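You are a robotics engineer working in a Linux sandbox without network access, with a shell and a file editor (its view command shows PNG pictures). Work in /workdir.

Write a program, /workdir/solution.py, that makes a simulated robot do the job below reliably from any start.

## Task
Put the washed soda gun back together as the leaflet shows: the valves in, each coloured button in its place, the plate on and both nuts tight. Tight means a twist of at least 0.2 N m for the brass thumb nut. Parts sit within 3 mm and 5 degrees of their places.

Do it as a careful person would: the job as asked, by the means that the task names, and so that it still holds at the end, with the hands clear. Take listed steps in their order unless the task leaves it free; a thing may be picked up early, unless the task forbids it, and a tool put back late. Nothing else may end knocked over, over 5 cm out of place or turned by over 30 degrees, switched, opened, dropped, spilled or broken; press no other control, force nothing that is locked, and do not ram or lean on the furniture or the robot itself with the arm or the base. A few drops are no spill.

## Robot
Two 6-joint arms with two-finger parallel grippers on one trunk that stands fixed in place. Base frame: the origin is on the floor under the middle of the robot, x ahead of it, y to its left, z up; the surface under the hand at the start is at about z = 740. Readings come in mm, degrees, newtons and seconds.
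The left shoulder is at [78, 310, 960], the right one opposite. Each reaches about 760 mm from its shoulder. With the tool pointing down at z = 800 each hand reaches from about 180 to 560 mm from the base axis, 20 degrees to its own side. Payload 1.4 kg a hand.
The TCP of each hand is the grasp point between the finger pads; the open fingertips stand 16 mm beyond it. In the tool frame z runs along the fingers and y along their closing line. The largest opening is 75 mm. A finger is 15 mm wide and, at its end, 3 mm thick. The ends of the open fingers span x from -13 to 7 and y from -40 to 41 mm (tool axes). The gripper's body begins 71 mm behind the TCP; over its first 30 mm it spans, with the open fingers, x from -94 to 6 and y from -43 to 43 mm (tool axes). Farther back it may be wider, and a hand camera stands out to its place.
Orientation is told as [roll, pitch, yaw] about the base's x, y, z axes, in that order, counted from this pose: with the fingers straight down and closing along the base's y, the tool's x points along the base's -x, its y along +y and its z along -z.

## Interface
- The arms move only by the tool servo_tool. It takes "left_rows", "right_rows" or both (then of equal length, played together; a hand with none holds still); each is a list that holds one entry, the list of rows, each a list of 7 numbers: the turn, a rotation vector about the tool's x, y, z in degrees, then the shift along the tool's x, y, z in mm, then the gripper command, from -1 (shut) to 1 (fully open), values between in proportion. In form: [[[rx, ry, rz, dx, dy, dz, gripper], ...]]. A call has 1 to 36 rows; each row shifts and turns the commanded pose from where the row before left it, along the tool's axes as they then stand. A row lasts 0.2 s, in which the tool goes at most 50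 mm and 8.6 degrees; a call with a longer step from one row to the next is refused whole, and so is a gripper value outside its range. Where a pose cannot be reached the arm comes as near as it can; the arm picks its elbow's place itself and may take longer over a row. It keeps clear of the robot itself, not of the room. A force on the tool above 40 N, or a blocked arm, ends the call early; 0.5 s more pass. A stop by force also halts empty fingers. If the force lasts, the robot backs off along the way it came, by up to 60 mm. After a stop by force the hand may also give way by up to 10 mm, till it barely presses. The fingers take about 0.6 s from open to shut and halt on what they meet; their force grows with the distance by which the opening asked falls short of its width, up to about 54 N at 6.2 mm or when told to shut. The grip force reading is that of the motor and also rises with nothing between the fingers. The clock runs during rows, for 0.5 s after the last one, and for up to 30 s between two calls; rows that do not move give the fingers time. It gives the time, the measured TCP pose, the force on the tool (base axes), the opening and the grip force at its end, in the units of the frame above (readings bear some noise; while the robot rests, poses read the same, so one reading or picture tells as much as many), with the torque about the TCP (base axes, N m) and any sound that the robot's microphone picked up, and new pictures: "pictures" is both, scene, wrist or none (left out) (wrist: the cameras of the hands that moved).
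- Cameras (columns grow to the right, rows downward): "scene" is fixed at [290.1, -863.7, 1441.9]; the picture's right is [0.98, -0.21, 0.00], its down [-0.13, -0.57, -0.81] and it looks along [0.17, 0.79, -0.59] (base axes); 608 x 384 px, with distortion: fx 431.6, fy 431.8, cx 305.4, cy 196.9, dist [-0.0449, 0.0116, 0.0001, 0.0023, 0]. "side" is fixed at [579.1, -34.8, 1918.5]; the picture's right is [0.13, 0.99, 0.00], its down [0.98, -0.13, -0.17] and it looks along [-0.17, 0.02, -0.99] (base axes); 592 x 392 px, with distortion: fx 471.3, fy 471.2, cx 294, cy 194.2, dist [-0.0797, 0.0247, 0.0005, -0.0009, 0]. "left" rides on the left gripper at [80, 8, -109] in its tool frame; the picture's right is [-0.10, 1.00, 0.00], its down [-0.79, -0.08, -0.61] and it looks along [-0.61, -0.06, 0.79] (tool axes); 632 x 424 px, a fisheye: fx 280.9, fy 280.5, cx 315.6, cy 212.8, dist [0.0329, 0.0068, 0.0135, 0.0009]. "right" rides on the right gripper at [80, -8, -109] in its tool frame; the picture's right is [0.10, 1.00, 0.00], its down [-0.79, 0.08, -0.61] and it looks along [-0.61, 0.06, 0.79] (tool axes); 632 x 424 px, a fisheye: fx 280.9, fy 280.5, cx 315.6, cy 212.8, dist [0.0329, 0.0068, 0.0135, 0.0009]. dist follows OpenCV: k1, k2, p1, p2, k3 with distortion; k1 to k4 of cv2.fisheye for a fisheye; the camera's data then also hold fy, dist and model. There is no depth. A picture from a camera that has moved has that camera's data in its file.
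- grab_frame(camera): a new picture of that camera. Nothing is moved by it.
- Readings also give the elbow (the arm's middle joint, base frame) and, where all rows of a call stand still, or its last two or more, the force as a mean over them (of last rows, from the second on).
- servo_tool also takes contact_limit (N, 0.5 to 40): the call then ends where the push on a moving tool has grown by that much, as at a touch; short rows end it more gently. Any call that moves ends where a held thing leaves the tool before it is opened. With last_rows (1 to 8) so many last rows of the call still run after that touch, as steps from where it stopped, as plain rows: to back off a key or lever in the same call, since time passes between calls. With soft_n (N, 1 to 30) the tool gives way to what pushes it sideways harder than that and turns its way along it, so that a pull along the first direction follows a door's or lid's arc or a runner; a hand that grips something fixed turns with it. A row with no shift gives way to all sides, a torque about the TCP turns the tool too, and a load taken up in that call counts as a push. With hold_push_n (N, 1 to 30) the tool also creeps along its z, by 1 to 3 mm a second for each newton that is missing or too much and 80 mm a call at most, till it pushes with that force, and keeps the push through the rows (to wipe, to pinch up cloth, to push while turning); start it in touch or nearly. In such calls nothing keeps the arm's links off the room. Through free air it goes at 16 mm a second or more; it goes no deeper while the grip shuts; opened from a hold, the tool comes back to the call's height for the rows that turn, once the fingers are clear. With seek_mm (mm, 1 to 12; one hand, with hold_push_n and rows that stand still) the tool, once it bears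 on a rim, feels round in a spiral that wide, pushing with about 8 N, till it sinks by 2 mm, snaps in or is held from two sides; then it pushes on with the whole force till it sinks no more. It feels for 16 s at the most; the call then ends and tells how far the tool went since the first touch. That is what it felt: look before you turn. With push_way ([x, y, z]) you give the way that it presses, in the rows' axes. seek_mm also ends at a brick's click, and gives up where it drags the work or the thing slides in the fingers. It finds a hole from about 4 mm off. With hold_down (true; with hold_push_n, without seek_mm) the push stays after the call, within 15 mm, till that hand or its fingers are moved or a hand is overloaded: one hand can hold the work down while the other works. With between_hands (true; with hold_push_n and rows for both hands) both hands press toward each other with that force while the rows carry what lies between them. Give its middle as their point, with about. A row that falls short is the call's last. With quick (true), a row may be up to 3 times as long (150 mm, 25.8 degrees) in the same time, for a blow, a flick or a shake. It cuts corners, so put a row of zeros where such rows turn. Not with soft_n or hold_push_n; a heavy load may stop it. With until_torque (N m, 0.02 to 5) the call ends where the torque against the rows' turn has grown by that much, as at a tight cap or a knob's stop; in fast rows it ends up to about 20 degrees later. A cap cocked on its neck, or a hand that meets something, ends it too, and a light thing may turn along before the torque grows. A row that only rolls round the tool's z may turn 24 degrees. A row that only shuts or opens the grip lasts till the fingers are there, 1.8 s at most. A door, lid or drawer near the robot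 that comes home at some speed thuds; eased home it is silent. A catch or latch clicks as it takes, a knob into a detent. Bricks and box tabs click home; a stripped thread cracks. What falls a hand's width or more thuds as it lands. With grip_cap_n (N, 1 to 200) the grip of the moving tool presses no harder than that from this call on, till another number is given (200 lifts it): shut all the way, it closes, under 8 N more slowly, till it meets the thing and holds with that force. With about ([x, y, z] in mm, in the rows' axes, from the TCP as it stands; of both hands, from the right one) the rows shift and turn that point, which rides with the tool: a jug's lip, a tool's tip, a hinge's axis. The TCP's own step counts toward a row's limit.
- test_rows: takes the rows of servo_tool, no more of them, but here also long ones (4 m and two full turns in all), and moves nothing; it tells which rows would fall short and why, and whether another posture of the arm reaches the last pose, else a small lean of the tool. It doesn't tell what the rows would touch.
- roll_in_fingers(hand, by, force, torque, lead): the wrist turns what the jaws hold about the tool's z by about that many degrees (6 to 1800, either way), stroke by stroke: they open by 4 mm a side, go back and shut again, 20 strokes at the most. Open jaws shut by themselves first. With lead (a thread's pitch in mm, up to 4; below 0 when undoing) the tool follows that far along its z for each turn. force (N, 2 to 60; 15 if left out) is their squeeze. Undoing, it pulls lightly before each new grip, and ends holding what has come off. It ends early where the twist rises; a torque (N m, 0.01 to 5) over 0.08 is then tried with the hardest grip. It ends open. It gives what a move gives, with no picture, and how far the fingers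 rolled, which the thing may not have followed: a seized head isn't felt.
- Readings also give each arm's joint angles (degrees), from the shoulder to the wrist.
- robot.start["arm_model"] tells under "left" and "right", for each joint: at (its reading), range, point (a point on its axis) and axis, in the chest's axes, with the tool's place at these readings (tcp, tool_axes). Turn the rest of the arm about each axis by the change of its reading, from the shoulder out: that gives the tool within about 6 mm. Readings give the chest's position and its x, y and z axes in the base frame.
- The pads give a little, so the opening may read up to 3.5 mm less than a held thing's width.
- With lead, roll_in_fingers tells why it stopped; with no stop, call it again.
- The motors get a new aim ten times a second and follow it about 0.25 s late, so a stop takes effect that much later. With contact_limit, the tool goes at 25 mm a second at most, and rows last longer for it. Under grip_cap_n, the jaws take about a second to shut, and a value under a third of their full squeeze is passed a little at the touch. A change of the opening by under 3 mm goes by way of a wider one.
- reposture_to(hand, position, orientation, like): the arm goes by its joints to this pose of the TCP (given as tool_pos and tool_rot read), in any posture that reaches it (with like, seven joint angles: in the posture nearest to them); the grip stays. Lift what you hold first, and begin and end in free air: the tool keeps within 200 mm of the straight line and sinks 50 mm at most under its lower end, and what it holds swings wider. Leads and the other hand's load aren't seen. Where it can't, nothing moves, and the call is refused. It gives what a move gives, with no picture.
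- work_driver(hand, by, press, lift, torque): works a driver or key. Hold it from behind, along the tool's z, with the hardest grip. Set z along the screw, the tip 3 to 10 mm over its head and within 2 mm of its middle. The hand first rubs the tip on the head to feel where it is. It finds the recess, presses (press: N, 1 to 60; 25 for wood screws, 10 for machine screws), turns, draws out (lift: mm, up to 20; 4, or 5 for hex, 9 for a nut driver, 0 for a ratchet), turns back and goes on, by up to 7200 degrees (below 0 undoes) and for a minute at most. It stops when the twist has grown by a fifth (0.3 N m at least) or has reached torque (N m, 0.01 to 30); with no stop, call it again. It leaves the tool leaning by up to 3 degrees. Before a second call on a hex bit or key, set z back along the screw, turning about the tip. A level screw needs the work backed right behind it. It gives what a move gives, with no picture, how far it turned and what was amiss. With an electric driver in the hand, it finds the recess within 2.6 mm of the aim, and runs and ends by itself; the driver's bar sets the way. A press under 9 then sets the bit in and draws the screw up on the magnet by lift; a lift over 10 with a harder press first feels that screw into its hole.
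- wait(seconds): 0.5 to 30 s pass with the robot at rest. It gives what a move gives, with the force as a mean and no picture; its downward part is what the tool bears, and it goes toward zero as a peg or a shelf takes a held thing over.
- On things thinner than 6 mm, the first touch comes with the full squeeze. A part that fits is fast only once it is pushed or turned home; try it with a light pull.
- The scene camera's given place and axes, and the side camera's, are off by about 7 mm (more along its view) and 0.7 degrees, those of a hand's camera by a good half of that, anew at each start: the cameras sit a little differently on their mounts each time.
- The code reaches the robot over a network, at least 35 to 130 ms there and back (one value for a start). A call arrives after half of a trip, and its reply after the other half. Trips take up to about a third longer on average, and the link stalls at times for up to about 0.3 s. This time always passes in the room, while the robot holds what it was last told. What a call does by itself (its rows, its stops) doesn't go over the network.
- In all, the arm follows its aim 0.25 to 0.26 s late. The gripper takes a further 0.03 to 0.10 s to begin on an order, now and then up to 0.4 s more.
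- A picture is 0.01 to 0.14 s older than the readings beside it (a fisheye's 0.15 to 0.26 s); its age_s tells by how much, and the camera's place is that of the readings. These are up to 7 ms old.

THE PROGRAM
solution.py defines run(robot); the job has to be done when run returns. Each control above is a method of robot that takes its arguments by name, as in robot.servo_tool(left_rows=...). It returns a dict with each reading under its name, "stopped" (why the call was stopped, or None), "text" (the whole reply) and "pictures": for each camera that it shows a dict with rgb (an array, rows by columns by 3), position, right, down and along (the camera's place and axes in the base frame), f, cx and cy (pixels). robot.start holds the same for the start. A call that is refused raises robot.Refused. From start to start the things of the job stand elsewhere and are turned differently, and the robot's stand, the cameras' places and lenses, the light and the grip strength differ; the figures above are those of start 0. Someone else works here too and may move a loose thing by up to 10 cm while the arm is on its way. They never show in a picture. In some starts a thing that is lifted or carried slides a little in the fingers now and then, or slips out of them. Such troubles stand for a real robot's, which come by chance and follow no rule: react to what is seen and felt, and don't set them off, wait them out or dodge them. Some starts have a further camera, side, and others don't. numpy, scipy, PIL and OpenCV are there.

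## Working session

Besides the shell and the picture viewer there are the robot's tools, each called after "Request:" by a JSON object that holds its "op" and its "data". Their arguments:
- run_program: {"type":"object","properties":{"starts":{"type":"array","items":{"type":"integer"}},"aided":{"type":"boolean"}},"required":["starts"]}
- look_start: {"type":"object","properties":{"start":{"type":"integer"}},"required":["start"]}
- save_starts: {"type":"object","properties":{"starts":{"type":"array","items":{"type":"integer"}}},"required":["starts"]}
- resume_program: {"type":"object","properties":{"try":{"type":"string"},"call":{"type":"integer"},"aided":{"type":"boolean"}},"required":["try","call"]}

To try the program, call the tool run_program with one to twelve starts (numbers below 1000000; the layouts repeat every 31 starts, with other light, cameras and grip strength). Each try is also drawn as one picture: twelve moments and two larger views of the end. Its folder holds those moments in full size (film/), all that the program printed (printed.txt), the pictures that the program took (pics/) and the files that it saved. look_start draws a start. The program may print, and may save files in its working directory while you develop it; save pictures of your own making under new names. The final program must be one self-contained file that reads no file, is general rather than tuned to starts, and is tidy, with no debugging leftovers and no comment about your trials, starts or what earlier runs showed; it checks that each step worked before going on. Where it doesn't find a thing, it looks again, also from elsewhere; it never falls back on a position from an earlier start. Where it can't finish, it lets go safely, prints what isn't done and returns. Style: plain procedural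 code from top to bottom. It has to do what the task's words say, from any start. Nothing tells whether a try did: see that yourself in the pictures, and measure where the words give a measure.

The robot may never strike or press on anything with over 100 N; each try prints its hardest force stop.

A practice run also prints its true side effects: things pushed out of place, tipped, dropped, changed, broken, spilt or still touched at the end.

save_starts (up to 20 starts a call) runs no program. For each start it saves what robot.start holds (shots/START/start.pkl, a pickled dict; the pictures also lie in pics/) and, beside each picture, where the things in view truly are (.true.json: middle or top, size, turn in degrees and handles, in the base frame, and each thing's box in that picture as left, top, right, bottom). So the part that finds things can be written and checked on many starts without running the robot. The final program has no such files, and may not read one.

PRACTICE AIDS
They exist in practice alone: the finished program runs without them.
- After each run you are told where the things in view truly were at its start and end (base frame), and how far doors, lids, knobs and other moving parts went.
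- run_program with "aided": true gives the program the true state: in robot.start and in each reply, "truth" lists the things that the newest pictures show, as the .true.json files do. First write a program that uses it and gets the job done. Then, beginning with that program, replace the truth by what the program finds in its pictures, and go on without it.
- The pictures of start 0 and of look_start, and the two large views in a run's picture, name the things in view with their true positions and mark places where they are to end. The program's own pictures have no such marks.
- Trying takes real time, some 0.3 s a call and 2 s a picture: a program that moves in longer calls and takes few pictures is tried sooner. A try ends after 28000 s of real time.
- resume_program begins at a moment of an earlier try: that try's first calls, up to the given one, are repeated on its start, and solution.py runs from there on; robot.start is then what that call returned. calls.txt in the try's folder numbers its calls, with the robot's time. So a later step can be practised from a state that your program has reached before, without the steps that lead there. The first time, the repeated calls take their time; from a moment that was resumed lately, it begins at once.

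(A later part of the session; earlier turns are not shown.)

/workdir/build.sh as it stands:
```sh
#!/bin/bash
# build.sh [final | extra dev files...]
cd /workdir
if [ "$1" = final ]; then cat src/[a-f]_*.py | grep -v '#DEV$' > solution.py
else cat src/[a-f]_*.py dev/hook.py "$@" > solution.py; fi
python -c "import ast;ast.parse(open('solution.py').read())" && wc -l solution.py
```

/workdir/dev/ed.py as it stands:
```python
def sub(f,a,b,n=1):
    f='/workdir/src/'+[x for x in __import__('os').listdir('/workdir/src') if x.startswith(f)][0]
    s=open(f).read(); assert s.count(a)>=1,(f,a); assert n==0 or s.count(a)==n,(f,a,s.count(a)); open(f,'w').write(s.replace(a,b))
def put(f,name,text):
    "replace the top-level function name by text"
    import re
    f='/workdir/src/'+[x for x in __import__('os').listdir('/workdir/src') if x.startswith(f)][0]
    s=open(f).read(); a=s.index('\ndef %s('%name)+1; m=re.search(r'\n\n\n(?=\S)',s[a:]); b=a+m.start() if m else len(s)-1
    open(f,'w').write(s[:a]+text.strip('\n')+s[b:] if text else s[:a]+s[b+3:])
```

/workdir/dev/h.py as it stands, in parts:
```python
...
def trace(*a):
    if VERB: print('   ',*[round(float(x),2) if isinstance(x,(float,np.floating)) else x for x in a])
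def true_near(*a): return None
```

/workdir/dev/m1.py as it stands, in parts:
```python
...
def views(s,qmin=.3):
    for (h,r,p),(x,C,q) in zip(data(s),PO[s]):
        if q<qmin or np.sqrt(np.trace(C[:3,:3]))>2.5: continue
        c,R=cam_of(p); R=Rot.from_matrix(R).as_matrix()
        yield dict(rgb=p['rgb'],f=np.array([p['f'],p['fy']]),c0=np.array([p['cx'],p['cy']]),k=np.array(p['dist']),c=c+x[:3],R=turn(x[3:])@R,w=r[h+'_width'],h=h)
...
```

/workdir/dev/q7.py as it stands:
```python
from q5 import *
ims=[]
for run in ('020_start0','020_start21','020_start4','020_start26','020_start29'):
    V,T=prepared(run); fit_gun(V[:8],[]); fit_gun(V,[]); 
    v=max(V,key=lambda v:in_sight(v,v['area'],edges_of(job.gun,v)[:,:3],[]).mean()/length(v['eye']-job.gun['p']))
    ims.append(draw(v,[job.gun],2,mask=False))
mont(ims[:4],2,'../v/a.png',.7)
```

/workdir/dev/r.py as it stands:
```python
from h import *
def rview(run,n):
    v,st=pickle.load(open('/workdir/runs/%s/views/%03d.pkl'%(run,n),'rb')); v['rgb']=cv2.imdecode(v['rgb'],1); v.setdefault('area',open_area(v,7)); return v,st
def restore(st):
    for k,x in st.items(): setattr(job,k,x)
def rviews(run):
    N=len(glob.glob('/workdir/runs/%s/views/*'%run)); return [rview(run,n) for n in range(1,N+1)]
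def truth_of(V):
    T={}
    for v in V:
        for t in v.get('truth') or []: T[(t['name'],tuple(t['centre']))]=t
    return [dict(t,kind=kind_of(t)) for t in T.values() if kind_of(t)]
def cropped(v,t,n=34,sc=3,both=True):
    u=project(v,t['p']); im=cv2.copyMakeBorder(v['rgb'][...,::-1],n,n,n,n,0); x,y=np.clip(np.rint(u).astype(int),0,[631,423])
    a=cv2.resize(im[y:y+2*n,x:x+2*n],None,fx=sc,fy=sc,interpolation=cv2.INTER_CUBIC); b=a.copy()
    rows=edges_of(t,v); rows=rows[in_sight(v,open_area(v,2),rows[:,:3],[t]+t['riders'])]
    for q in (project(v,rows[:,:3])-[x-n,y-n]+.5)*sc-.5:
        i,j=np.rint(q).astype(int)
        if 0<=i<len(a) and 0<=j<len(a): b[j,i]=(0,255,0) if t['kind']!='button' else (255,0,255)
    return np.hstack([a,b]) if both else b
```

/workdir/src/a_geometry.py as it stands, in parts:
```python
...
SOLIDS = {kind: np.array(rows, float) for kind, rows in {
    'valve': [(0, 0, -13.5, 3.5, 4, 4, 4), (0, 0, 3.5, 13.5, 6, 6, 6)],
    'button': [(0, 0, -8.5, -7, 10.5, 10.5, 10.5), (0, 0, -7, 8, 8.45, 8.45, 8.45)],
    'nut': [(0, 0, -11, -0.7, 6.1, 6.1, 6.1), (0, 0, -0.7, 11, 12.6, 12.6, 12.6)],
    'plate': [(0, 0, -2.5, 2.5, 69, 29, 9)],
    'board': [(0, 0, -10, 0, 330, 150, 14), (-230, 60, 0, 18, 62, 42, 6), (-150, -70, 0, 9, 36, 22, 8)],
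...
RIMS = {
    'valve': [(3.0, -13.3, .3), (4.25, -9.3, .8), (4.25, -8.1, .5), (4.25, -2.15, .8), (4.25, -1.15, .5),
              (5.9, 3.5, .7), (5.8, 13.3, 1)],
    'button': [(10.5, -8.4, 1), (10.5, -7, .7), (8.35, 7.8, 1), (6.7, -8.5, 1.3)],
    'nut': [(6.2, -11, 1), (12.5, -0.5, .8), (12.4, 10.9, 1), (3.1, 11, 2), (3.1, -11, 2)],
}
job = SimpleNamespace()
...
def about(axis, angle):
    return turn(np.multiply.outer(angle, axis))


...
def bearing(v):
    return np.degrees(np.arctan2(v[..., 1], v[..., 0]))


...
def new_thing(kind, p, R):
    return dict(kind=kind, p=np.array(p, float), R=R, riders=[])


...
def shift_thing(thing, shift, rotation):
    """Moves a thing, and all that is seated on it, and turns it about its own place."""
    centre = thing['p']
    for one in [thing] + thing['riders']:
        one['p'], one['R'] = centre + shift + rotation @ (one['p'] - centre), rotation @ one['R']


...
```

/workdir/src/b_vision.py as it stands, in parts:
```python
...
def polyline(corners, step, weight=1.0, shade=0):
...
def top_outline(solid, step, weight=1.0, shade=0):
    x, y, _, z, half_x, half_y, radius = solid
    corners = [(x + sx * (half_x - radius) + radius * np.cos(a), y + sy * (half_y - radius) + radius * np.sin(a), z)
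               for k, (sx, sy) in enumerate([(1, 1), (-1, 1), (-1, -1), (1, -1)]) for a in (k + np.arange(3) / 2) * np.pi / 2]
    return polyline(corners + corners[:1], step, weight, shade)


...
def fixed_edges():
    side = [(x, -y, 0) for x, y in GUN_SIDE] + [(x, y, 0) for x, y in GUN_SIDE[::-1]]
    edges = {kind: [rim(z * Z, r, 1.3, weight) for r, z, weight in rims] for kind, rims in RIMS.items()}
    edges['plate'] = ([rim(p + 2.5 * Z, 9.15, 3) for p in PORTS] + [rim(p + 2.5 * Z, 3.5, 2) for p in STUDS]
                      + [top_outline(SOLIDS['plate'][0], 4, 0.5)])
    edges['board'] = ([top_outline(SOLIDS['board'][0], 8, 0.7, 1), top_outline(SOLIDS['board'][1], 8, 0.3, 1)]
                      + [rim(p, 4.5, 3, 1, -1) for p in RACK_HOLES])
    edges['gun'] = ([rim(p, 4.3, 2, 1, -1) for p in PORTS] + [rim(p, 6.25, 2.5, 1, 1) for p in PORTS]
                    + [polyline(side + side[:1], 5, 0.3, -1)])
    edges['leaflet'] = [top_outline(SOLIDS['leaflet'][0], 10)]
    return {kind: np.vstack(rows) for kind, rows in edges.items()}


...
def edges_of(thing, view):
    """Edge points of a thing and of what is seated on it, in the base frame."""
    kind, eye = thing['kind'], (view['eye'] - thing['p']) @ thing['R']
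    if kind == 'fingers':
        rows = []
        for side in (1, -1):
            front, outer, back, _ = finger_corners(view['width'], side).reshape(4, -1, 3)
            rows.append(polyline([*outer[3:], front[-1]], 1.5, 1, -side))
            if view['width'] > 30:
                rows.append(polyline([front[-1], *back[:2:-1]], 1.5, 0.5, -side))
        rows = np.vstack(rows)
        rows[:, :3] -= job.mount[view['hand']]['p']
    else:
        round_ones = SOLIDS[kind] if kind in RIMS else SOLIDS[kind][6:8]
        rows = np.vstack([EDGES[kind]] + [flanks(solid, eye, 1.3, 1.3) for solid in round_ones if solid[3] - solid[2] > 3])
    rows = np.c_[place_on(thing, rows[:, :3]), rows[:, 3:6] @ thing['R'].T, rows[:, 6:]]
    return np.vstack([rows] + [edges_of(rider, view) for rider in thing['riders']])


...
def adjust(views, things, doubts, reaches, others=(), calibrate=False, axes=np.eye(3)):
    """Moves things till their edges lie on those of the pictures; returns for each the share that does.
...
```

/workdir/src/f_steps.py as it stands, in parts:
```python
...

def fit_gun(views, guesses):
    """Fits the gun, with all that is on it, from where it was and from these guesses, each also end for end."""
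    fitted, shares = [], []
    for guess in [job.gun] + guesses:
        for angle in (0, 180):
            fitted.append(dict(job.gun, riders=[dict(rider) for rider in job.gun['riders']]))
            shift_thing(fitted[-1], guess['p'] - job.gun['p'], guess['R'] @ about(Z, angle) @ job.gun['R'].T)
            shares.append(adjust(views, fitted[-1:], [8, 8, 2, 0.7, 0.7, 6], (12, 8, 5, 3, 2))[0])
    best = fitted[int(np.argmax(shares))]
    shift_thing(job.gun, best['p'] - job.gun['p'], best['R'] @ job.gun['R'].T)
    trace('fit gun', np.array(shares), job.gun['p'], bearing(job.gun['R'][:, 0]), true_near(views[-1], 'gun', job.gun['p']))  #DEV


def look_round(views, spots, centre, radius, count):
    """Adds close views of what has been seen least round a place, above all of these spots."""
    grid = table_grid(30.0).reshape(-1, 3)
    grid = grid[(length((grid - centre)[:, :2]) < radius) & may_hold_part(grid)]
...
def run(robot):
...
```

View /workdir/v/a.png

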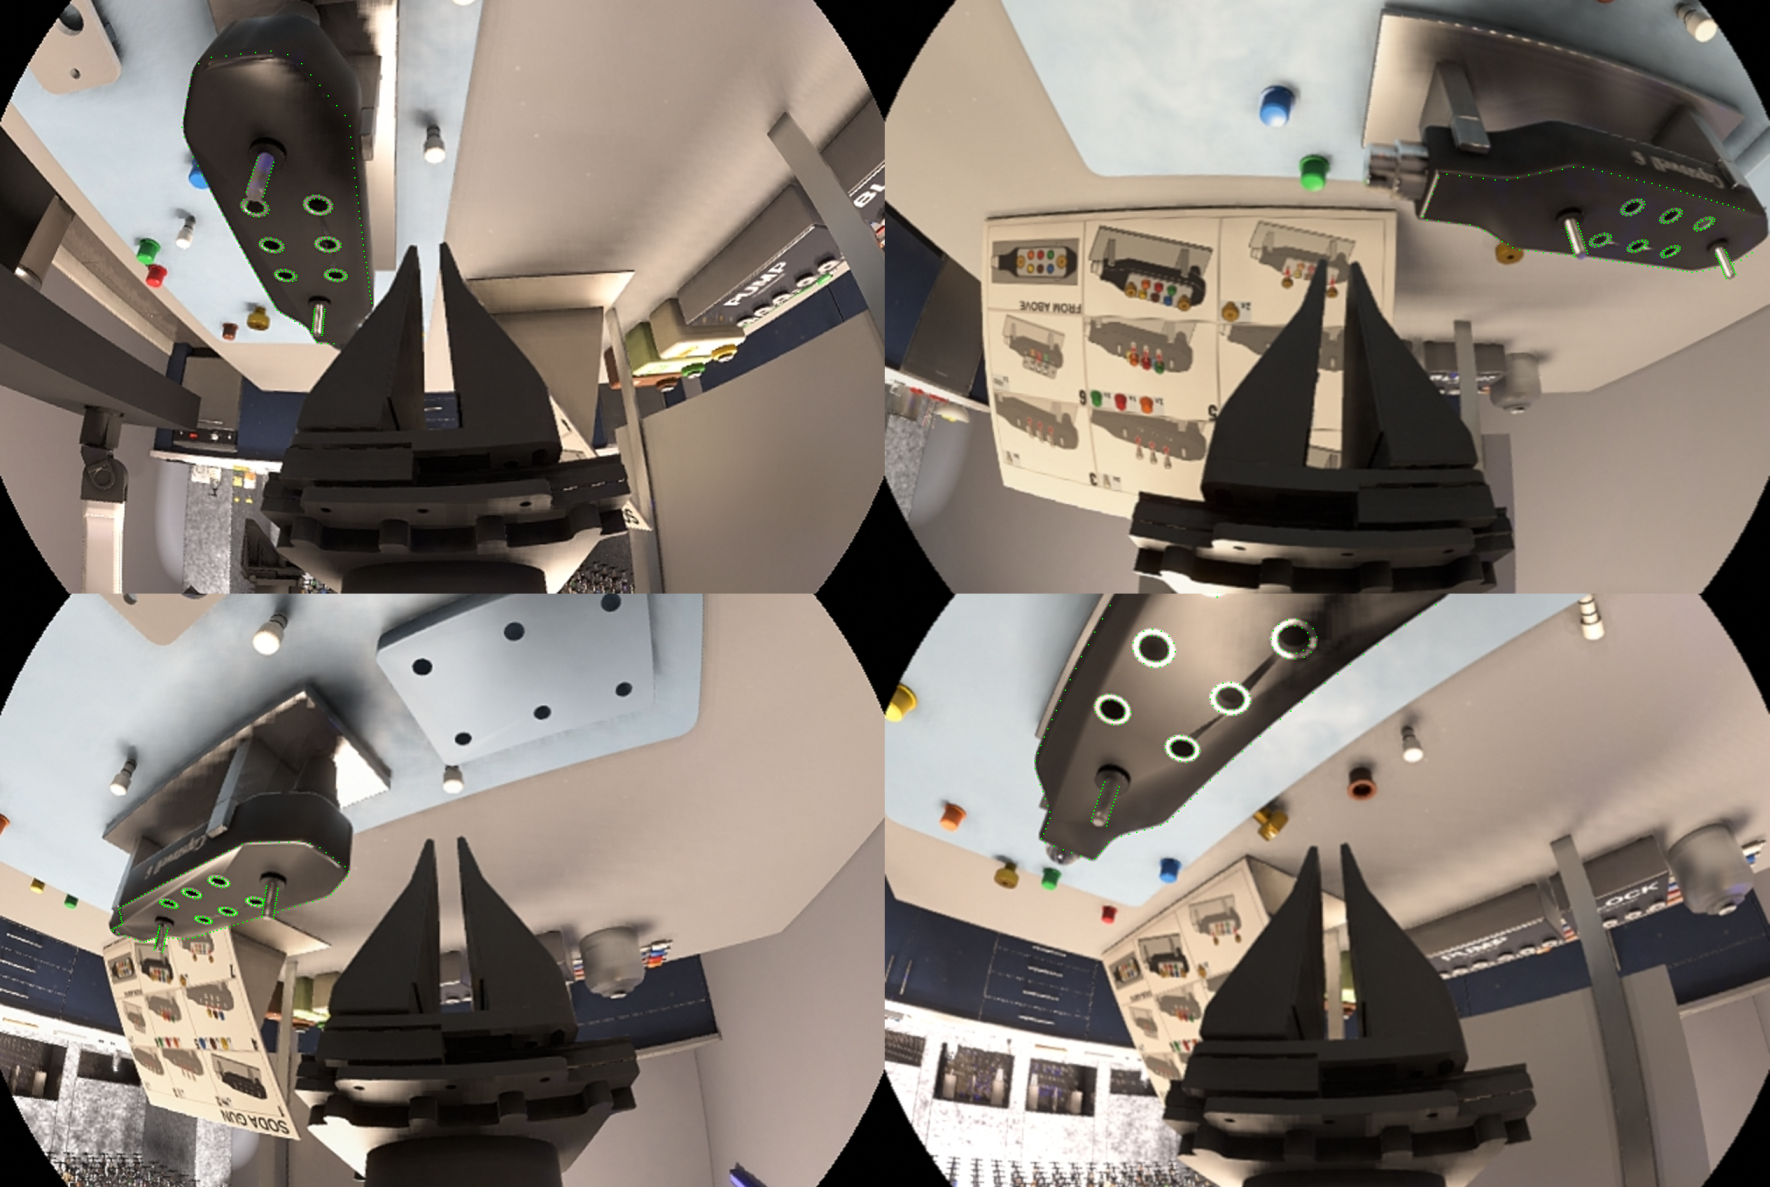

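```bash
cd /workdir/dev; python - <<'E'
from ed import *
sub('b',"""    edges['leaflet'] =""","""    ends = np.vstack([polyline(side + side[:1], 2, 1, -1), top_outline(SOLIDS['gun'][2], 3)])
    edges['gun ends'] = [ends[np.abs(ends[:, 0]) > 90]]
    edges['leaflet'] =""")
sub('b',"""        round_ones = SOLIDS[kind] if kind in RIMS else SOLIDS[kind][6:8]
""","""        round_ones = SOLIDS[kind] if kind in RIMS else SOLIDS[kind][6:8] if kind == 'gun' else []
""")
put('f','fit_gun','''
def fit_gun(views, guesses):
    """Fits the gun, with all that is on it, from where it was and from these guesses, and tells its ends apart."""
    fitted, shares = [], []
    for guess in [job.gun] + guesses:
        for angle in (0, 180):
            gun = dict(job.gun, riders=[dict(rider) for rider in job.gun['riders']])
            shift_thing(gun, guess['p'] - gun['p'], guess['R'] @ about(Z, angle) @ gun['R'].T)
            share = adjust(views, [gun], [8, 8, 2, 0.7, 0.7, 6], (12, 8, 5, 3, 2))[0]
            ends = adjust(views, [new_thing('gun ends', gun['p'], gun['R'])], [1, 1, 1, 0.3, 0.3, 0.5], (3, 2), [gun])[0]
            trace('  gun share', share, 'ends', ends)  #DEV
            fitted, shares = fitted + [gun], shares + [share + 0.5 * ends]
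    best = fitted[int(np.argmax(shares))]
    shift_thing(job.gun, best['p'] - job.gun['p'], best['R'] @ job.gun['R'].T)
    trace('fit gun', np.array(shares), job.gun['p'], bearing(job.gun['R'][:, 0]), true_near(views[-1], 'gun', job.gun['p']))  #DEV
''')
E
python q7.py -v
```

```text
      gun share 0.61 ends 0.53
      gun share 0.59 ends 0.17
    fit gun [0.88 0.68] [492.02  93.9  838.66] -89.37 None
      gun share 0.62 ends 0.43
      gun share 0.61 ends 0.13
    fit gun [0.84 0.67] [491.9   93.91 838.91] -89.2 None
      gun share 0.49 ends 0.42
      gun share 0.48 ends 0.14
    fit gun [0.71 0.56] [586.44 -29.57 838.8 ] -87.25 None
      gun share 0.51 ends 0.43
      gun share 0.49 ends 0.13
    fit gun [0.72 0.56] [586.62 -29.35 838.65] -87.17 None
      gun share 0.49 ends 0.46
      gun share 0.47 ends 0.15
    fit gun [0.72 0.55] [591.96  29.46 838.48] -90.43 None
      gun share 0.49 ends 0.41
      gun share 0.48 ends 0.13
    fit gun [0.7  0.54] [591.88  29.22 838.65] -90.57 None
      gun share 0.56 ends 0.47
      gun share 0.54 ends 0.11
    fit gun [0.79 0.59] [501.08  82.91 838.55] -92.72 None
      gun share 0.59 ends 0.4
      gun share 0.58 ends 0.1
    fit gun [0.79 0.63] [501.19  82.94 838.55] -92.82 None
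      gun share 0.55 ends 0.45
      gun share 0.54 ends 0.13
    fit gun [0.78 0.61] [ 558.23 -194.93  837.15] 121.6 None
      gun share 0.51 ends 0.43
      gun share 0.5 ends 0.11
    fit gun [0.73 0.56] [ 558.33 -194.93  837.23] 121.7 None
```

```bash
cd /workdir; ./build.sh
```

```text
1736 solution.py
```

Request:
{"op": "run_program", "data": {"starts": [0,1,2,6,7,9], "aided": true}}

```text
start 0: the program ran to its end; ended at 718 s after 256 calls; force stops 0; side effects: sg valve5 is still touched; picture: runs/022_start0/film.png
truly, at the start (base frame, mm): soda gun body middle [488.0, 63.0, 805.0], turned -90.0 degrees; gun valve middle [257.0, 177.0, 753.0], turned 56.0 degrees; blue gun button middle [401.0, 66.0, 758.0], turned 94.0 degrees; gun valve middle [578.0, 234.0, 753.0], turned -150.0 degrees; brown gun button middle [314.0, -205.0, 758.0], turned 45.0 degrees; gun valve middle [555.0, 91.0, 763.0], turned -11.0 degrees; yellow gun button middle [557.0, -229.0, 758.0], turned 128.0 degrees; gun valve middle [573.0, 410.0, 745.0], turned -5.0 degrees; green gun button middle [300.0, -24.0, 758.0], turned 55.0 degrees; gun valve middle [363.0, 10.0, 763.0], turned 171.0 degrees; red gun button middle [284.0, -67.0, 758.0], turned 156.0 degrees; gun valve middle [559.0, 185.0, 763.0], turned 4.0 degrees; orange gun button middle [492.0, -308.0, 748.0], turned 2.0 degrees; button plate middle [353.0, 216.0, 761.0], turned -90.0 degrees; brass thumb nut middle [444.0, 219.0, 761.0], turned -23.0 degrees; brass thumb nut middle [373.0, -156.0, 761.0], turned -133.0 degrees
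truly, at the end (base frame, mm): soda gun body middle [416.0, 26.0, 805.0], turned -105.0 degrees; gun valve middle [402.0, 312.0, 756.0], turned 30.0 degrees; blue gun button middle [395.0, 355.0, 758.0], turned 116.0 degrees; gun valve middle [578.0, 234.0, 753.0], turned -150.0 degrees; brown gun button middle [314.0, -205.0, 758.0], turned 45.0 degrees; gun valve middle [555.0, 91.0, 763.0], turned -11.0 degrees; yellow gun button middle [557.0, -229.0, 758.0], turned 128.0 degrees; gun valve middle [573.0, 410.0, 745.0], turned -5.0 degrees; green gun button middle [388.0, -223.0, 758.0], turned 26.0 degrees; gun valve middle [476.0, -230.0, 756.0], turned 57.0 degrees; red gun button middle [284.0, -67.0, 758.0], turned 156.0 degrees; gun valve middle [286.0, 427.0, 1000.0], turned 43.0 degrees; orange gun button middle [492.0, -308.0, 748.0], turned 2.0 degrees; button plate middle [353.0, 215.0, 761.0], turned -90.0 degrees; brass thumb nut middle [444.0, 219.0, 761.0], turned -23.0 degrees; brass thumb nut middle [373.0, -156.0, 761.0], turned -133.0 degrees
valve 1: the valve is not seen well in the fingers
valve 1: the valve is not seen well in the fingers
valve 1: a valve is not as it was
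valve 1: the valve is not seen well in the fingers
valve 1: a valve is not as it was
valve 1: left hand out of reach, approached as far as the arm can
gave up at: valve 1
while clearing the hands: left hand out of reach, approached as far as the arm can
not done: valve 1, valve 2, valve 3, valve 4, valve 5, valve 6, blue button, brown button, yellow button, green button, red button, orange button, plate, nut 1, tightening nut 1, nut 2, tightening nut 2

start 1: the program ran to its end; ended at 316 s after 117 calls; force stops 0; side effects: sg valve5 is still touched; picture: runs/022_start1/film.png
truly, at the start (base frame, mm): soda gun body middle [543.0, 17.0, 805.0], turned 100.0 degrees; gun valve middle [520.0, 324.0, 763.0], turned -108.0 degrees; blue gun button middle [499.0, -187.0, 758.0], turned 159.0 degrees; gun valve middle [651.0, -5.0, 753.0], turned -20.0 degrees; brown gun button middle [638.0, 106.0, 748.0], turned -146.0 degrees; gun valve middle [326.0, 105.0, 763.0], turned -18.0 degrees; yellow gun button middle [411.0, -10.0, 758.0], turned -50.0 degrees; gun valve middle [338.0, 19.0, 763.0], turned 62.0 degrees; green gun button middle [542.0, -358.0, 748.0], turned 169.0 degrees; gun valve middle [590.0, 339.0, 753.0], turned -106.0 degrees; red gun button middle [457.0, -189.0, 758.0], turned -5.0 degrees; gun valve middle [349.0, -88.0, 763.0], turned 12.0 degrees; orange gun button middle [356.0, 58.0, 758.0], turned 158.0 degrees; button plate middle [400.0, 155.0, 761.0], turned -90.0 degrees; brass thumb nut middle [420.0, -384.0, 751.0], turned 112.0 degrees; brass thumb nut middle [482.0, -395.0, 751.0], turned -179.0 degrees
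truly, at the end (base frame, mm): soda gun body middle [459.0, 7.0, 805.0], turned 57.0 degrees; gun valve middle [520.0, 324.0, 763.0], turned -108.0 degrees; blue gun button middle [499.0, -187.0, 758.0], turned 159.0 degrees; gun valve middle [651.0, -5.0, 753.0], turned -20.0 degrees; brown gun button middle [638.0, 106.0, 748.0], turned -146.0 degrees; gun valve middle [417.0, -32.0, 834.0], turned -37.0 degrees; yellow gun button middle [422.0, -278.0, 758.0], turned -97.0 degrees; gun valve middle [338.0, 19.0, 763.0], turned 62.0 degrees; green gun button middle [542.0, -358.0, 748.0], turned 169.0 degrees; gun valve middle [590.0, 339.0, 753.0], turned -106.0 degrees; red gun button middle [457.0, -189.0, 758.0], turned -5.0 degrees; gun valve middle [289.0, 431.0, 1012.0], turned 96.0 degrees; orange gun button middle [356.0, 58.0, 758.0], turned 158.0 degrees; button plate middle [400.0, 155.0, 761.0], turned -90.0 degrees; brass thumb nut middle [420.0, -384.0, 751.0], turned 112.0 degrees; brass thumb nut middle [482.0, -395.0, 751.0], turned -179.0 degrees
valve 2: left hand out of reach, approached as far as the arm can
valve 2: left hand out of reach, approached as far as the arm can
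valve 2: left hand out of reach, approached as far as the arm can
valve 2: left hand out of reach, approached as far as the arm can
valve 2: left hand out of reach, approached as far as the arm can
valve 2: left hand out of reach, approached as far as the arm can
gave up at: valve 2
while clearing the hands: left hand out of reach, approached as far as the arm can
not done: valve 2, valve 3, valve 4, valve 5, valve 6, blue button, brown button, yellow button, green button, red button, orange button, plate, nut 1, tightening nut 1, nut 2, tightening nut 2

start 2: the program ran to its end; ended at 697 s after 213 calls; force stops 0; side effects: sg valve2 is still touched; picture: runs/022_start2/film.png
truly, at the start (base frame, mm): soda gun body middle [535.0, 153.0, 805.0], turned -90.0 degrees; gun valve middle [604.0, 162.0, 763.0], turned -45.0 degrees; blue gun button middle [353.0, -13.0, 758.0], turned 165.0 degrees; gun valve middle [602.0, 124.0, 763.0], turned 0.0 degrees; brown gun button middle [420.0, -147.0, 758.0], turned 87.0 degrees; gun valve middle [482.0, 475.0, 763.0], turned -152.0 degrees; yellow gun button middle [465.0, -125.0, 758.0], turned 119.0 degrees; gun valve middle [591.0, 459.0, 763.0], turned 111.0 degrees; green gun button middle [569.0, -172.0, 758.0], turned 158.0 degrees; gun valve middle [321.0, 137.0, 763.0], turned 87.0 degrees; red gun button middle [542.0, -217.0, 748.0], turned -35.0 degrees; gun valve middle [634.0, 383.0, 753.0], turned 2.0 degrees; orange gun button middle [454.0, 87.0, 758.0], turned 79.0 degrees; button plate middle [400.0, 305.0, 761.0], turned -90.0 degrees; brass thumb nut middle [356.0, -64.0, 761.0], turned 163.0 degrees; brass thumb nut middle [455.0, 164.0, 761.0], turned 67.0 degrees
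truly, at the end (base frame, mm): soda gun body middle [440.0, 41.0, 805.0], turned -96.0 degrees; gun valve middle [604.0, 162.0, 763.0], turned -45.0 degrees; blue gun button middle [456.0, 392.0, 758.0], turned -131.0 degrees; gun valve middle [602.0, 124.0, 763.0], turned 0.0 degrees; brown gun button middle [420.0, -147.0, 758.0], turned 87.0 degrees; gun valve middle [293.0, 431.0, 1003.0], turned -150.0 degrees; yellow gun button middle [465.0, -125.0, 758.0], turned 119.0 degrees; gun valve middle [591.0, 459.0, 763.0], turned 111.0 degrees; green gun button middle [569.0, -172.0, 758.0], turned 158.0 degrees; gun valve middle [362.0, 110.0, 756.0], turned 53.0 degrees; red gun button middle [542.0, -217.0, 748.0], turned -35.0 degrees; gun valve middle [634.0, 383.0, 753.0], turned 2.0 degrees; orange gun button middle [353.0, 171.0, 758.0], turned 98.0 degrees; button plate middle [400.0, 305.0, 761.0], turned -90.0 degrees; brass thumb nut middle [344.0, -225.0, 751.0], turned 150.0 degrees; brass thumb nut middle [453.0, -231.0, 751.0], turned 38.0 degrees
valve 1: the valve is not seen well in the fingers
valve 1: a valve is not as it was
valve 1: left hand out of reach, approached as far as the arm can
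valve 1: left hand out of reach, approached as far as the arm can
valve 1: left hand out of reach, approached as far as the arm can
valve 1: left hand out of reach, approached as far as the arm can
gave up at: valve 1
while clearing the hands: left hand out of reach, approached as far as the arm can
not done: valve 1, valve 2, valve 3, valve 4, valve 5, valve 6, blue button, brown button, yellow button, green button, red button, orange button, plate, nut 1, tightening nut 1, nut 2, tightening nut 2

start 6: the program ran to its end; ended at 128 s after 42 calls; force stops 0; side effects: none; picture: runs/022_start6/film.png
truly, at the start (base frame, mm): soda gun body middle [590.0, -19.0, 804.0], turned -174.0 degrees; gun valve middle [637.0, 344.0, 753.0], turned 95.0 degrees; blue gun button middle [554.0, -348.0, 748.0], turned -142.0 degrees; gun valve middle [510.0, 228.0, 763.0], turned 56.0 degrees; brown gun button middle [576.0, -127.0, 758.0], turned 10.0 degrees; gun valve middle [630.0, 311.0, 763.0], turned 115.0 degrees; yellow gun button middle [416.0, -118.0, 758.0], turned 130.0 degrees; gun valve middle [612.0, 99.0, 763.0], turned -152.0 degrees; green gun button middle [542.0, -188.0, 758.0], turned -35.0 degrees; gun valve middle [683.0, 254.0, 753.0], turned -90.0 degrees; red gun button middle [387.0, -222.0, 758.0], turned 109.0 degrees; gun valve middle [391.0, 253.0, 763.0], turned 164.0 degrees; orange gun button middle [504.0, -132.0, 758.0], turned 115.0 degrees; button plate middle [443.0, 157.0, 761.0], turned -90.0 degrees; brass thumb nut middle [454.0, -232.0, 761.0], turned -132.0 degrees; brass thumb nut middle [387.0, -72.0, 761.0], turned -98.0 degrees
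truly, at the end (base frame, mm): soda gun body middle [590.0, -19.0, 804.0], turned -174.0 degrees; gun valve middle [637.0, 344.0, 753.0], turned 95.0 degrees; blue gun button middle [554.0, -348.0, 748.0], turned -142.0 degrees; gun valve middle [510.0, 228.0, 763.0], turned 56.0 degrees; brown gun button middle [576.0, -127.0, 758.0], turned 10.0 degrees; gun valve middle [630.0, 311.0, 763.0], turned 115.0 degrees; yellow gun button middle [416.0, -118.0, 758.0], turned 130.0 degrees; gun valve middle [612.0, 99.0, 763.0], turned -152.0 degrees; green gun button middle [542.0, -188.0, 758.0], turned -35.0 degrees; gun valve middle [683.0, 254.0, 753.0], turned -90.0 degrees; red gun button middle [387.0, -222.0, 758.0], turned 109.0 degrees; gun valve middle [391.0, 253.0, 763.0], turned 164.0 degrees; orange gun button middle [504.0, -132.0, 758.0], turned 115.0 degrees; button plate middle [443.0, 157.0, 761.0], turned -90.0 degrees; brass thumb nut middle [454.0, -232.0, 761.0], turned -132.0 degrees; brass thumb nut middle [406.0, -61.0, 761.0], turned -33.0 degrees
making room: stopped in row 8 (left hand): the held thing left the tool; the commanded pose is now the measured one
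making room: there is no good place to look from
making room: there is no good place to look from
making room: there is no good place to look from
making room: there is no good place to look from
making room: there is no good place to look from
gave up at: making room
not done: making room, valve 1, valve 2, valve 3, valve 4, valve 5, valve 6, blue button, brown button, yellow button, green button, red button, orange button, plate, nut 1, tightening nut 1, nut 2, tightening nut 2

start 7: the program ran to its end; ended at 804 s after 234 calls; force stops 0; side effects: sg valve4 is still touched; picture: runs/022_start7/film.png
truly, at the start (base frame, mm): soda gun body middle [602.0, 35.0, 803.0], turned 5.0 degrees; blue gun button middle [437.0, -266.0, 758.0], turned -54.0 degrees; gun valve middle [370.0, 270.0, 763.0], turned 164.0 degrees; brown gun button middle [522.0, -74.0, 758.0], turned -49.0 degrees; gun valve middle [497.0, 160.0, 763.0], turned -138.0 degrees; yellow gun button middle [322.0, -249.0, 758.0], turned -138.0 degrees; gun valve middle [450.0, 249.0, 763.0], turned 76.0 degrees; green gun button middle [406.0, -101.0, 758.0], turned 60.0 degrees; gun valve middle [370.0, 50.0, 763.0], turned -81.0 degrees; red gun button middle [443.0, -225.0, 758.0], turned -43.0 degrees; gun valve middle [495.0, 121.0, 763.0], turned 125.0 degrees; orange gun button middle [323.0, -163.0, 758.0], turned -84.0 degrees; button plate middle [389.0, 156.0, 761.0], turned -91.0 degrees; brass thumb nut middle [635.0, -70.0, 751.0], turned 120.0 degrees; brass thumb nut middle [396.0, -215.0, 761.0], turned -66.0 degrees; door lever middle [89.0, 672.0, 1021.0], turned to -0.0 degrees (shut 0.0, open 40.0)
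truly, at the end (base frame, mm): soda gun body middle [460.0, 21.0, 805.0], turned 11.0 degrees; gun valve middle [618.0, 164.0, 753.0], turned -28.0 degrees; blue gun button middle [410.0, -275.0, 758.0], turned -53.0 degrees; gun valve middle [358.0, 292.0, 756.0], turned 64.0 degrees; brown gun button middle [491.0, -81.0, 758.0], turned -48.0 degrees; gun valve middle [462.0, 153.0, 763.0], turned -137.0 degrees; yellow gun button middle [294.0, -259.0, 758.0], turned -137.0 degrees; gun valve middle [445.0, 274.0, 774.0], turned 9.0 degrees; green gun button middle [375.0, -110.0, 758.0], turned 62.0 degrees; gun valve middle [372.0, -4.0, 866.0], turned -92.0 degrees; red gun button middle [415.0, -233.0, 758.0], turned -42.0 degrees; gun valve middle [460.0, 114.0, 763.0], turned 126.0 degrees; orange gun button middle [294.0, -173.0, 758.0], turned -83.0 degrees; button plate middle [355.0, 147.0, 761.0], turned -90.0 degrees; brass thumb nut middle [635.0, -70.0, 751.0], turned 120.0 degrees; brass thumb nut middle [429.0, -162.0, 761.0], turned -48.0 degrees
truly, parts that move: door lever turns from 0 (shut) to 40 (open) degrees: -0 at the start, -0 to -0 on the way, -0 at the end
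valve 1: a valve is not as it was
valve 1: the valve is not seen well in the fingers
valve 1: a valve is not as it was
valve 1: the valve is not seen well in the fingers
valve 1: a valve is not as it was
valve 1: right hand out of reach, approached as far as the arm can
gave up at: valve 1
while clearing the hands: right hand out of reach, approached as far as the arm can
while clearing the hands: right hand out of reach, approached as far as the arm can
not done: valve 1, valve 2, valve 3, valve 4, valve 5, valve 6, blue button, brown button, yellow button, green button, red button, orange button, plate, nut 1, tightening nut 1, nut 2, tightening nut 2

start 9: the program ran to its end; ended at 646 s after 259 calls; force stops 0; side effects: sg valve1 is still touched; picture: runs/022_start9/film.png
truly, at the start (base frame, mm): soda gun body middle [515.0, 158.0, 804.0], turned -174.0 degrees; gun valve middle [288.0, 63.0, 763.0], turned 48.0 degrees; blue gun button middle [442.0, -85.0, 758.0], turned -73.0 degrees; gun valve middle [524.0, 387.0, 753.0], turned 79.0 degrees; brown gun button middle [424.0, 61.0, 758.0], turned -158.0 degrees; gun valve middle [340.0, -63.0, 763.0], turned 115.0 degrees; yellow gun button middle [246.0, -45.0, 758.0], turned 60.0 degrees; gun valve middle [350.0, 113.0, 763.0], turned 100.0 degrees; green gun button middle [299.0, 18.0, 758.0], turned 110.0 degrees; gun valve middle [381.0, 358.0, 763.0], turned 71.0 degrees; red gun button middle [506.0, -133.0, 758.0], turned -52.0 degrees; gun valve middle [484.0, -49.0, 763.0], turned 171.0 degrees; orange gun button middle [228.0, 86.0, 758.0], turned 112.0 degrees; button plate middle [300.0, 205.0, 761.0], turned -90.0 degrees; brass thumb nut middle [517.0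, 42.0, 761.0], turned 104.0 degrees; brass thumb nut middle [294.0, -267.0, 761.0], turned 55.0 degrees
truly, at the end (base frame, mm): soda gun body middle [404.0, 21.0, 805.0], turned -114.0 degrees; gun valve middle [427.0, 40.0, 834.0], turned 47.0 degrees; blue gun button middle [442.0, -86.0, 758.0], turned -73.0 degrees; gun valve middle [285.0, 430.0, 1006.0], turned 105.0 degrees; brown gun button middle [452.0, -184.0, 758.0], turned 170.0 degrees; gun valve middle [439.0, 66.0, 834.0], turned 127.0 degrees; yellow gun button middle [246.0, -45.0, 758.0], turned 60.0 degrees; gun valve middle [488.0, -280.0, 752.0], turned -66.0 degrees; green gun button middle [433.0, -242.0, 758.0], turned 52.0 degrees; gun valve middle [359.0, 197.0, 756.0], turned 7.0 degrees; red gun button middle [506.0, -134.0, 758.0], turned -52.0 degrees; gun valve middle [484.0, -50.0, 763.0], turned 171.0 degrees; orange gun button middle [228.0, 86.0, 758.0], turned 112.0 degrees; button plate middle [300.0, 205.0, 761.0], turned -90.0 degrees; brass thumb nut middle [348.0, -225.0, 761.0], turned 82.0 degrees; brass thumb nut middle [294.0, -267.0, 761.0], turned 54.0 degrees
making room: stopped in row 25 (right hand): the held thing left the tool; the commanded pose is now the measured one
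valve 1: the valve is not seen well in the fingers
valve 2: the valve is not seen well in the fingers
valve 2: a valve is not as it was
valve 3: left hand out of reach, approached as far as the arm can
valve 3: left hand out of reach, approached as far as the arm can
valve 3: left hand out of reach, approached as far as the arm can
valve 3: left hand out of reach, approached as far as the arm can
valve 3: left hand out of reach, approached as far as the arm can
valve 3: left hand out of reach, approached as far as the arm can
gave up at: valve 3
while clearing the hands: left hand out of reach, approached as far as the arm can
not done: valve 3, valve 4, valve 5, valve 6, blue button, brown button, yellow button, green button, red button, orange button, plate, nut 1, tightening nut 1, nut 2, tightening nut 2
```

```bash
cd /workdir; cat > lg <<'E'
#!/bin/bash
# lg run_start from to [pattern-to-drop]
awk -F/ -v a=$2 -v b=$3 '$1>=a && $1<=b' runs/$1/log.txt | awk '/  view /{v=$NF; next} {print "v" v, $0}' | grep -v "${4:- \. }" | sed 's/  */ /g; s/\[ /[/g; s/ \]/]/g; s/np.float64//g' | cut -c1-${W:-190}
E
chmod +x lg; grep -h 'PRINT' runs/022_start{0,1,6}/log.txt | cut -c1-100; ./lg 022_start0 0 260 ' \. \|spot\|look round\|lower\|gun share'
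```

```text
350/65 PRINT valve 1: the valve is not seen well in the fingers
421/74 PRINT valve 1: the valve is not seen well in the fingers
503/86 PRINT valve 1: a valve is not as it was
588/106 PRINT valve 1: the valve is not seen well in the fingers
638/112 PRINT valve 1: a valve is not as it was
714/123 PRINT valve 1: left hand out of reach, approached as far as the arm can
714/123 PRINT gave up at: valve 1
715/123 PRINT while clearing the hands: left hand out of reach, approached as far as the arm can
718/123 PRINT not done: valve 1, valve 2, valve 3, valve 4, valve 5, valve 6, blue button, brown but
306/56 PRINT valve 2: left hand out of reach, approached as far as the arm can
307/56 PRINT valve 2: left hand out of reach, approached as far as the arm can
308/56 PRINT valve 2: left hand out of reach, approached as far as the arm can
309/56 PRINT valve 2: left hand out of reach, approached as far as the arm can
310/56 PRINT valve 2: left hand out of reach, approached as far as the arm can
310/56 PRINT valve 2: left hand out of reach, approached as far as the arm can
310/56 PRINT gave up at: valve 2
312/56 PRINT while clearing the hands: left hand out of reach, approached as far as the arm can
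316/56 PRINT not done: valve 2, valve 3, valve 4, valve 5, valve 6, blue button, brown button, yello
122/21 PRINT making room: stopped in row 8 (left hand): the held thing left the tool; the commanded 
124/21 PRINT making room: there is no good place to look from
124/21 PRINT making room: there is no good place to look from
124/21 PRINT making room: there is no good place to look from
124/21 PRINT making room: there is no good place to look from
124/21 PRINT making room: there is no good place to look from
124/21 PRINT gave up at: making room
128/21 PRINT not done: making room, valve 1, valve 2, valve 3, valve 4, valve 5, valve 6, blue butto
v10 22/5 fit gun [0.81 0.63] [491.71 90.65 837.56] -89.79 ('soda g', [488.0, 63.0, 805.0], 'tilt', 0, 'yaw', -90.0)
v10 22/5 calibrate [0.75 0.79 0.61] gun [492.57 92.15 838.2] -89.67 {'left': array([0.57, 0.14, -0.92, 0.44, -0.05, -0.07]), 'right': array([0.5 , -0.27, -0.65, -1.49, -0.13, -2.94])}
v22 80/12 calibrate [0.74 0.79 0.68] gun [492.04 94.65 838.76] -89.46 {'left': array([0.89, -0.52, 0.15, -0.08, -0.14, 0.08]), 'right': array([0.74, -0.8 , 0.2 , -2.05, -0.13, -2.86])}
v22 80/13 fit gun [0.9 0.75] [492.04 94.73 838.8] -89.47 ('soda g', [488.0, 63.0, 805.0], 'tilt', 0, 'yaw', -90.0)
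v22 80/14 calibrate [0.74 0.79 0.68] gun [492.11 94.99 838.81] -89.44 {'left': array([0.92, -0.49, 0.11, -0.05, -0.13, 0.09]), 'right': array([0.77, -0.76, 0.14, -2.03, -0.14, -2.85])}
v22 80/19 FOUND valve [369.73 11.65 763.48] tilt 0.0 169.52 0.93 [-0.02 0. -0.28]
v22 80/19 FOUND valve [260.36 179.71 753.45] tilt 0.0 -11.91 0.83 [0.01 0.03 -0.56]
v22 80/19 FOUND valve [559.64 96.67 763.5] tilt 0.0 17.79 0.81 [-0.06 -0.04 -0.44]
v22 80/19 FOUND button [290.71 -68.39 758.51] tilt 0.0 89.74 0.77 [1.18 -0.01 -0.11]
v22 80/19 FOUND button [405.2 69.51 758.53] tilt 0.0 -62.37 0.74 [-0.7 -0.47 0.15]
v22 80/19 FOUND nut [446.78 223.57 760.96] tilt 0.01 28.46 0.73 [0.27 0.91 -0.28]
v22 80/19 FOUND button [306.13 -24.29 758.66] tilt 0.0 118.29 0.71 [-0.83 0.59 -0.25]
v22 80/19 FOUND button [321.75 -203.12 758.39] tilt 0.0 -171.3 0.69 [0.46 0.24 -0.66]
v22 80/19 FOUND nut [380.63 -153.01 760.9] tilt 0.01 -6.51 0.67 [0.2 0.86 -0.49]
v22 80/19 FOUND button [565.8 -223.25 758.54] tilt 0.0 161.13 0.64 [0.16 0.92 -0.44]
v22 80/19 FOUND valve [580.95 240.43 753.41] tilt 0.0 -159.52 0.64 [-0.04 -0.02 -0.16]
v22 80/19 FOUND button [502.03 -303.27 748.53] tilt 0.0 112.61 0.62 [0.64 0.46 -0.42]
v22 80/32 FOUND valve [575.05 416.05 745.67] tilt 83.51 71.74 0.49 [0.03 0.07 0.25]
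v26 122/39 FOUND valve [562.81 189.37 763.5] tilt 0.0 -61.61 0.81 [-0.01 -0.01 -0.38]
v26 122/42 gun cost 20.89 barred 2 options 103
v26 122/42 drag 5.03 1 [-106.25 -28.47 0.] to [422.16 54.21 838.] -128.04 blockers 3
v26 122/43 RELAY valve [369.73 11.65 763.48] 0.0 right 409.52 20.0
v27 141/44 sight valve [368.76 16.42 763.49] moved [-0.98 4.77 0.01] tilt 0.01 0.76 reverse 0.29 ('gun va', [363.0, 10.0, 763.0], 'tilt', 0, 'yaw', 171.0)
v28 144/44 sight valve [370.58 17.28 763.48] moved [1.82 0.86 -0.02] tilt 0.01 0.95 reverse 0.29 ('gun va', [363.0, 10.0, 763.0], 'tilt', 0, 'yaw', 171.0)
v28 144/44 take miss [1.82 2.47 -0.17]
v29 147/44 sight valve [370.8 17.35 763.49] moved [0.22 0.07 0.01] tilt 0.02 0.89 reverse 0.35 ('gun va', [363.0, 10.0, 763.0], 'tilt', 0, 'yaw', 171.0)
v29 147/44 take miss [0.26 0.91 1.16]
v30 151/44 held scores 0.75 0.75 0.65 0.0
v30 151/44 held [4.41 0.17 22.37] axis [-0.33 -0. -0.94] moved [-0.28 0.17 -0.17] 0.75 at [370.41 16.95 796.15] ('gun va', [363.0, 10.0, 796.0], 'tilt', 0, 'yaw', 171.0)
v30 151/44 set down 0.66 [460. -220. 763.49] 0.65
v32 162/45 sight valve [457.53 -220.47 763.4] moved [-2.26 -0.81 -0.05] tilt 0.0 0.88 reverse 0.21 ('gun va', [447.0, -225.0, 763.0], 'tilt', 0, 'yaw', 143.0)
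v32 162/46 RELAY button [405.2 69.51 758.53] 0.0 left -2.37 25.0
v33 171/47 sight button [406.56 69.21 758.58] moved [1.36 -0.29 0.05] tilt 0.0 0.75 reverse 0.32 ('blue g', [401.0, 66.0, 758.0], 'tilt', 0, 'yaw', 94.0)
v34 174/47 sight button [407.3 68.49 758.64] moved [0.75 -0.72 0.06] tilt 0.01 0.61 reverse 0.28 ('blue g', [401.0, 66.0, 758.0], 'tilt', 0, 'yaw', 94.0)
v34 174/47 take miss [2.5 -0.97 0.58]
v35 178/47 held scores 0.35 0.35 0.65 0.0
v35 178/47 held [0.48 -0.16 16.14] axis [-0.41 0. -0.91] moved [-0.6 -0.16 -0.3] 0.35 at [405.83 70.5 791.99] ('blue g', [398.0, 68.0, 792.0], 'tilt', 0, 'yaw', 95.0)
v35 178/47 set down 0.85 [400. 360. 758.56] 0.9
v37 189/47 sight button [396.25 361.28 758.3] moved [-2.66 0.29 -0.1] tilt 0.01 0.77 reverse 0.32 ('blue g', [396.0, 355.0, 758.0], 'tilt', 0, 'yaw', 116.0)
v37 189/50 RELAY button [306.13 -24.29 758.66] 0.0 right 408.29 10.0
v38 198/50 sight button [305.22 -20.08 758.66] moved [-0.92 4.21 0.] tilt 0.01 0.76 reverse 0.31 ('green ', [300.0, -24.0, 758.0], 'tilt', 0, 'yaw', 55.0)
v39 202/50 sight button [307.21 -20.07 758.69] moved [1.99 0.01 0.02] tilt 0.01 0.65 reverse 0.27 ('green ', [300.0, -24.0, 758.0], 'tilt', 0, 'yaw', 55.0)
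v39 202/50 take miss [0.44 0.24 -0.37]
v40 205/51 held scores 0.38 0.42 0.12 10.0
v40 205/51 held [1.91 0.11 15.57] axis [-0.16 -0. -0.99] moved [0.15 0.11 0.08] 0.38 at [305.79 -20.73 792.93] ('green ', [300.0, -25.0, 793.0], 'tilt', 0, 'yaw', 54.0)
v40 205/51 set down 1.87 [400. -220. 758.68] 0.9
v42 215/51 sight button [397.28 -220.65 758.41] moved [-1.55 0.07 -0.11] tilt 0.01 0.75 reverse 0.3 ('green ', [388.0, -223.0, 758.0], 'tilt', 0, 'yaw', 26.0)
v43 223/52 gun [491.98 94.9 840.96] moved [-0.13 -0.1 2.15] tilt 0.43 0.85
v43 232/52 dragged [-83.63 -20.88 0.] of [-106.25 -28.47 0.]
v44 238/52 gun guess [448.58 65.85 840.96] -118.93 ('soda g', [437.0, 38.0, 805.0], 'tilt', 0, 'yaw', -108.0)
v46 249/53 fit gun [0.27 0.19 0.84 0.68] [448.15 71. 840.9] -107.11 ('soda g', [437.0, 38.0, 805.0], 'tilt', 0, 'yaw', -108.0)
v46 249/56 gun cost 9.48 barred 1 options 63
v46 249/56 drag 2.36 1 [-28.28 -28.28 0.] to [426.57 40.19 838.] -114.19 blockers 0
```

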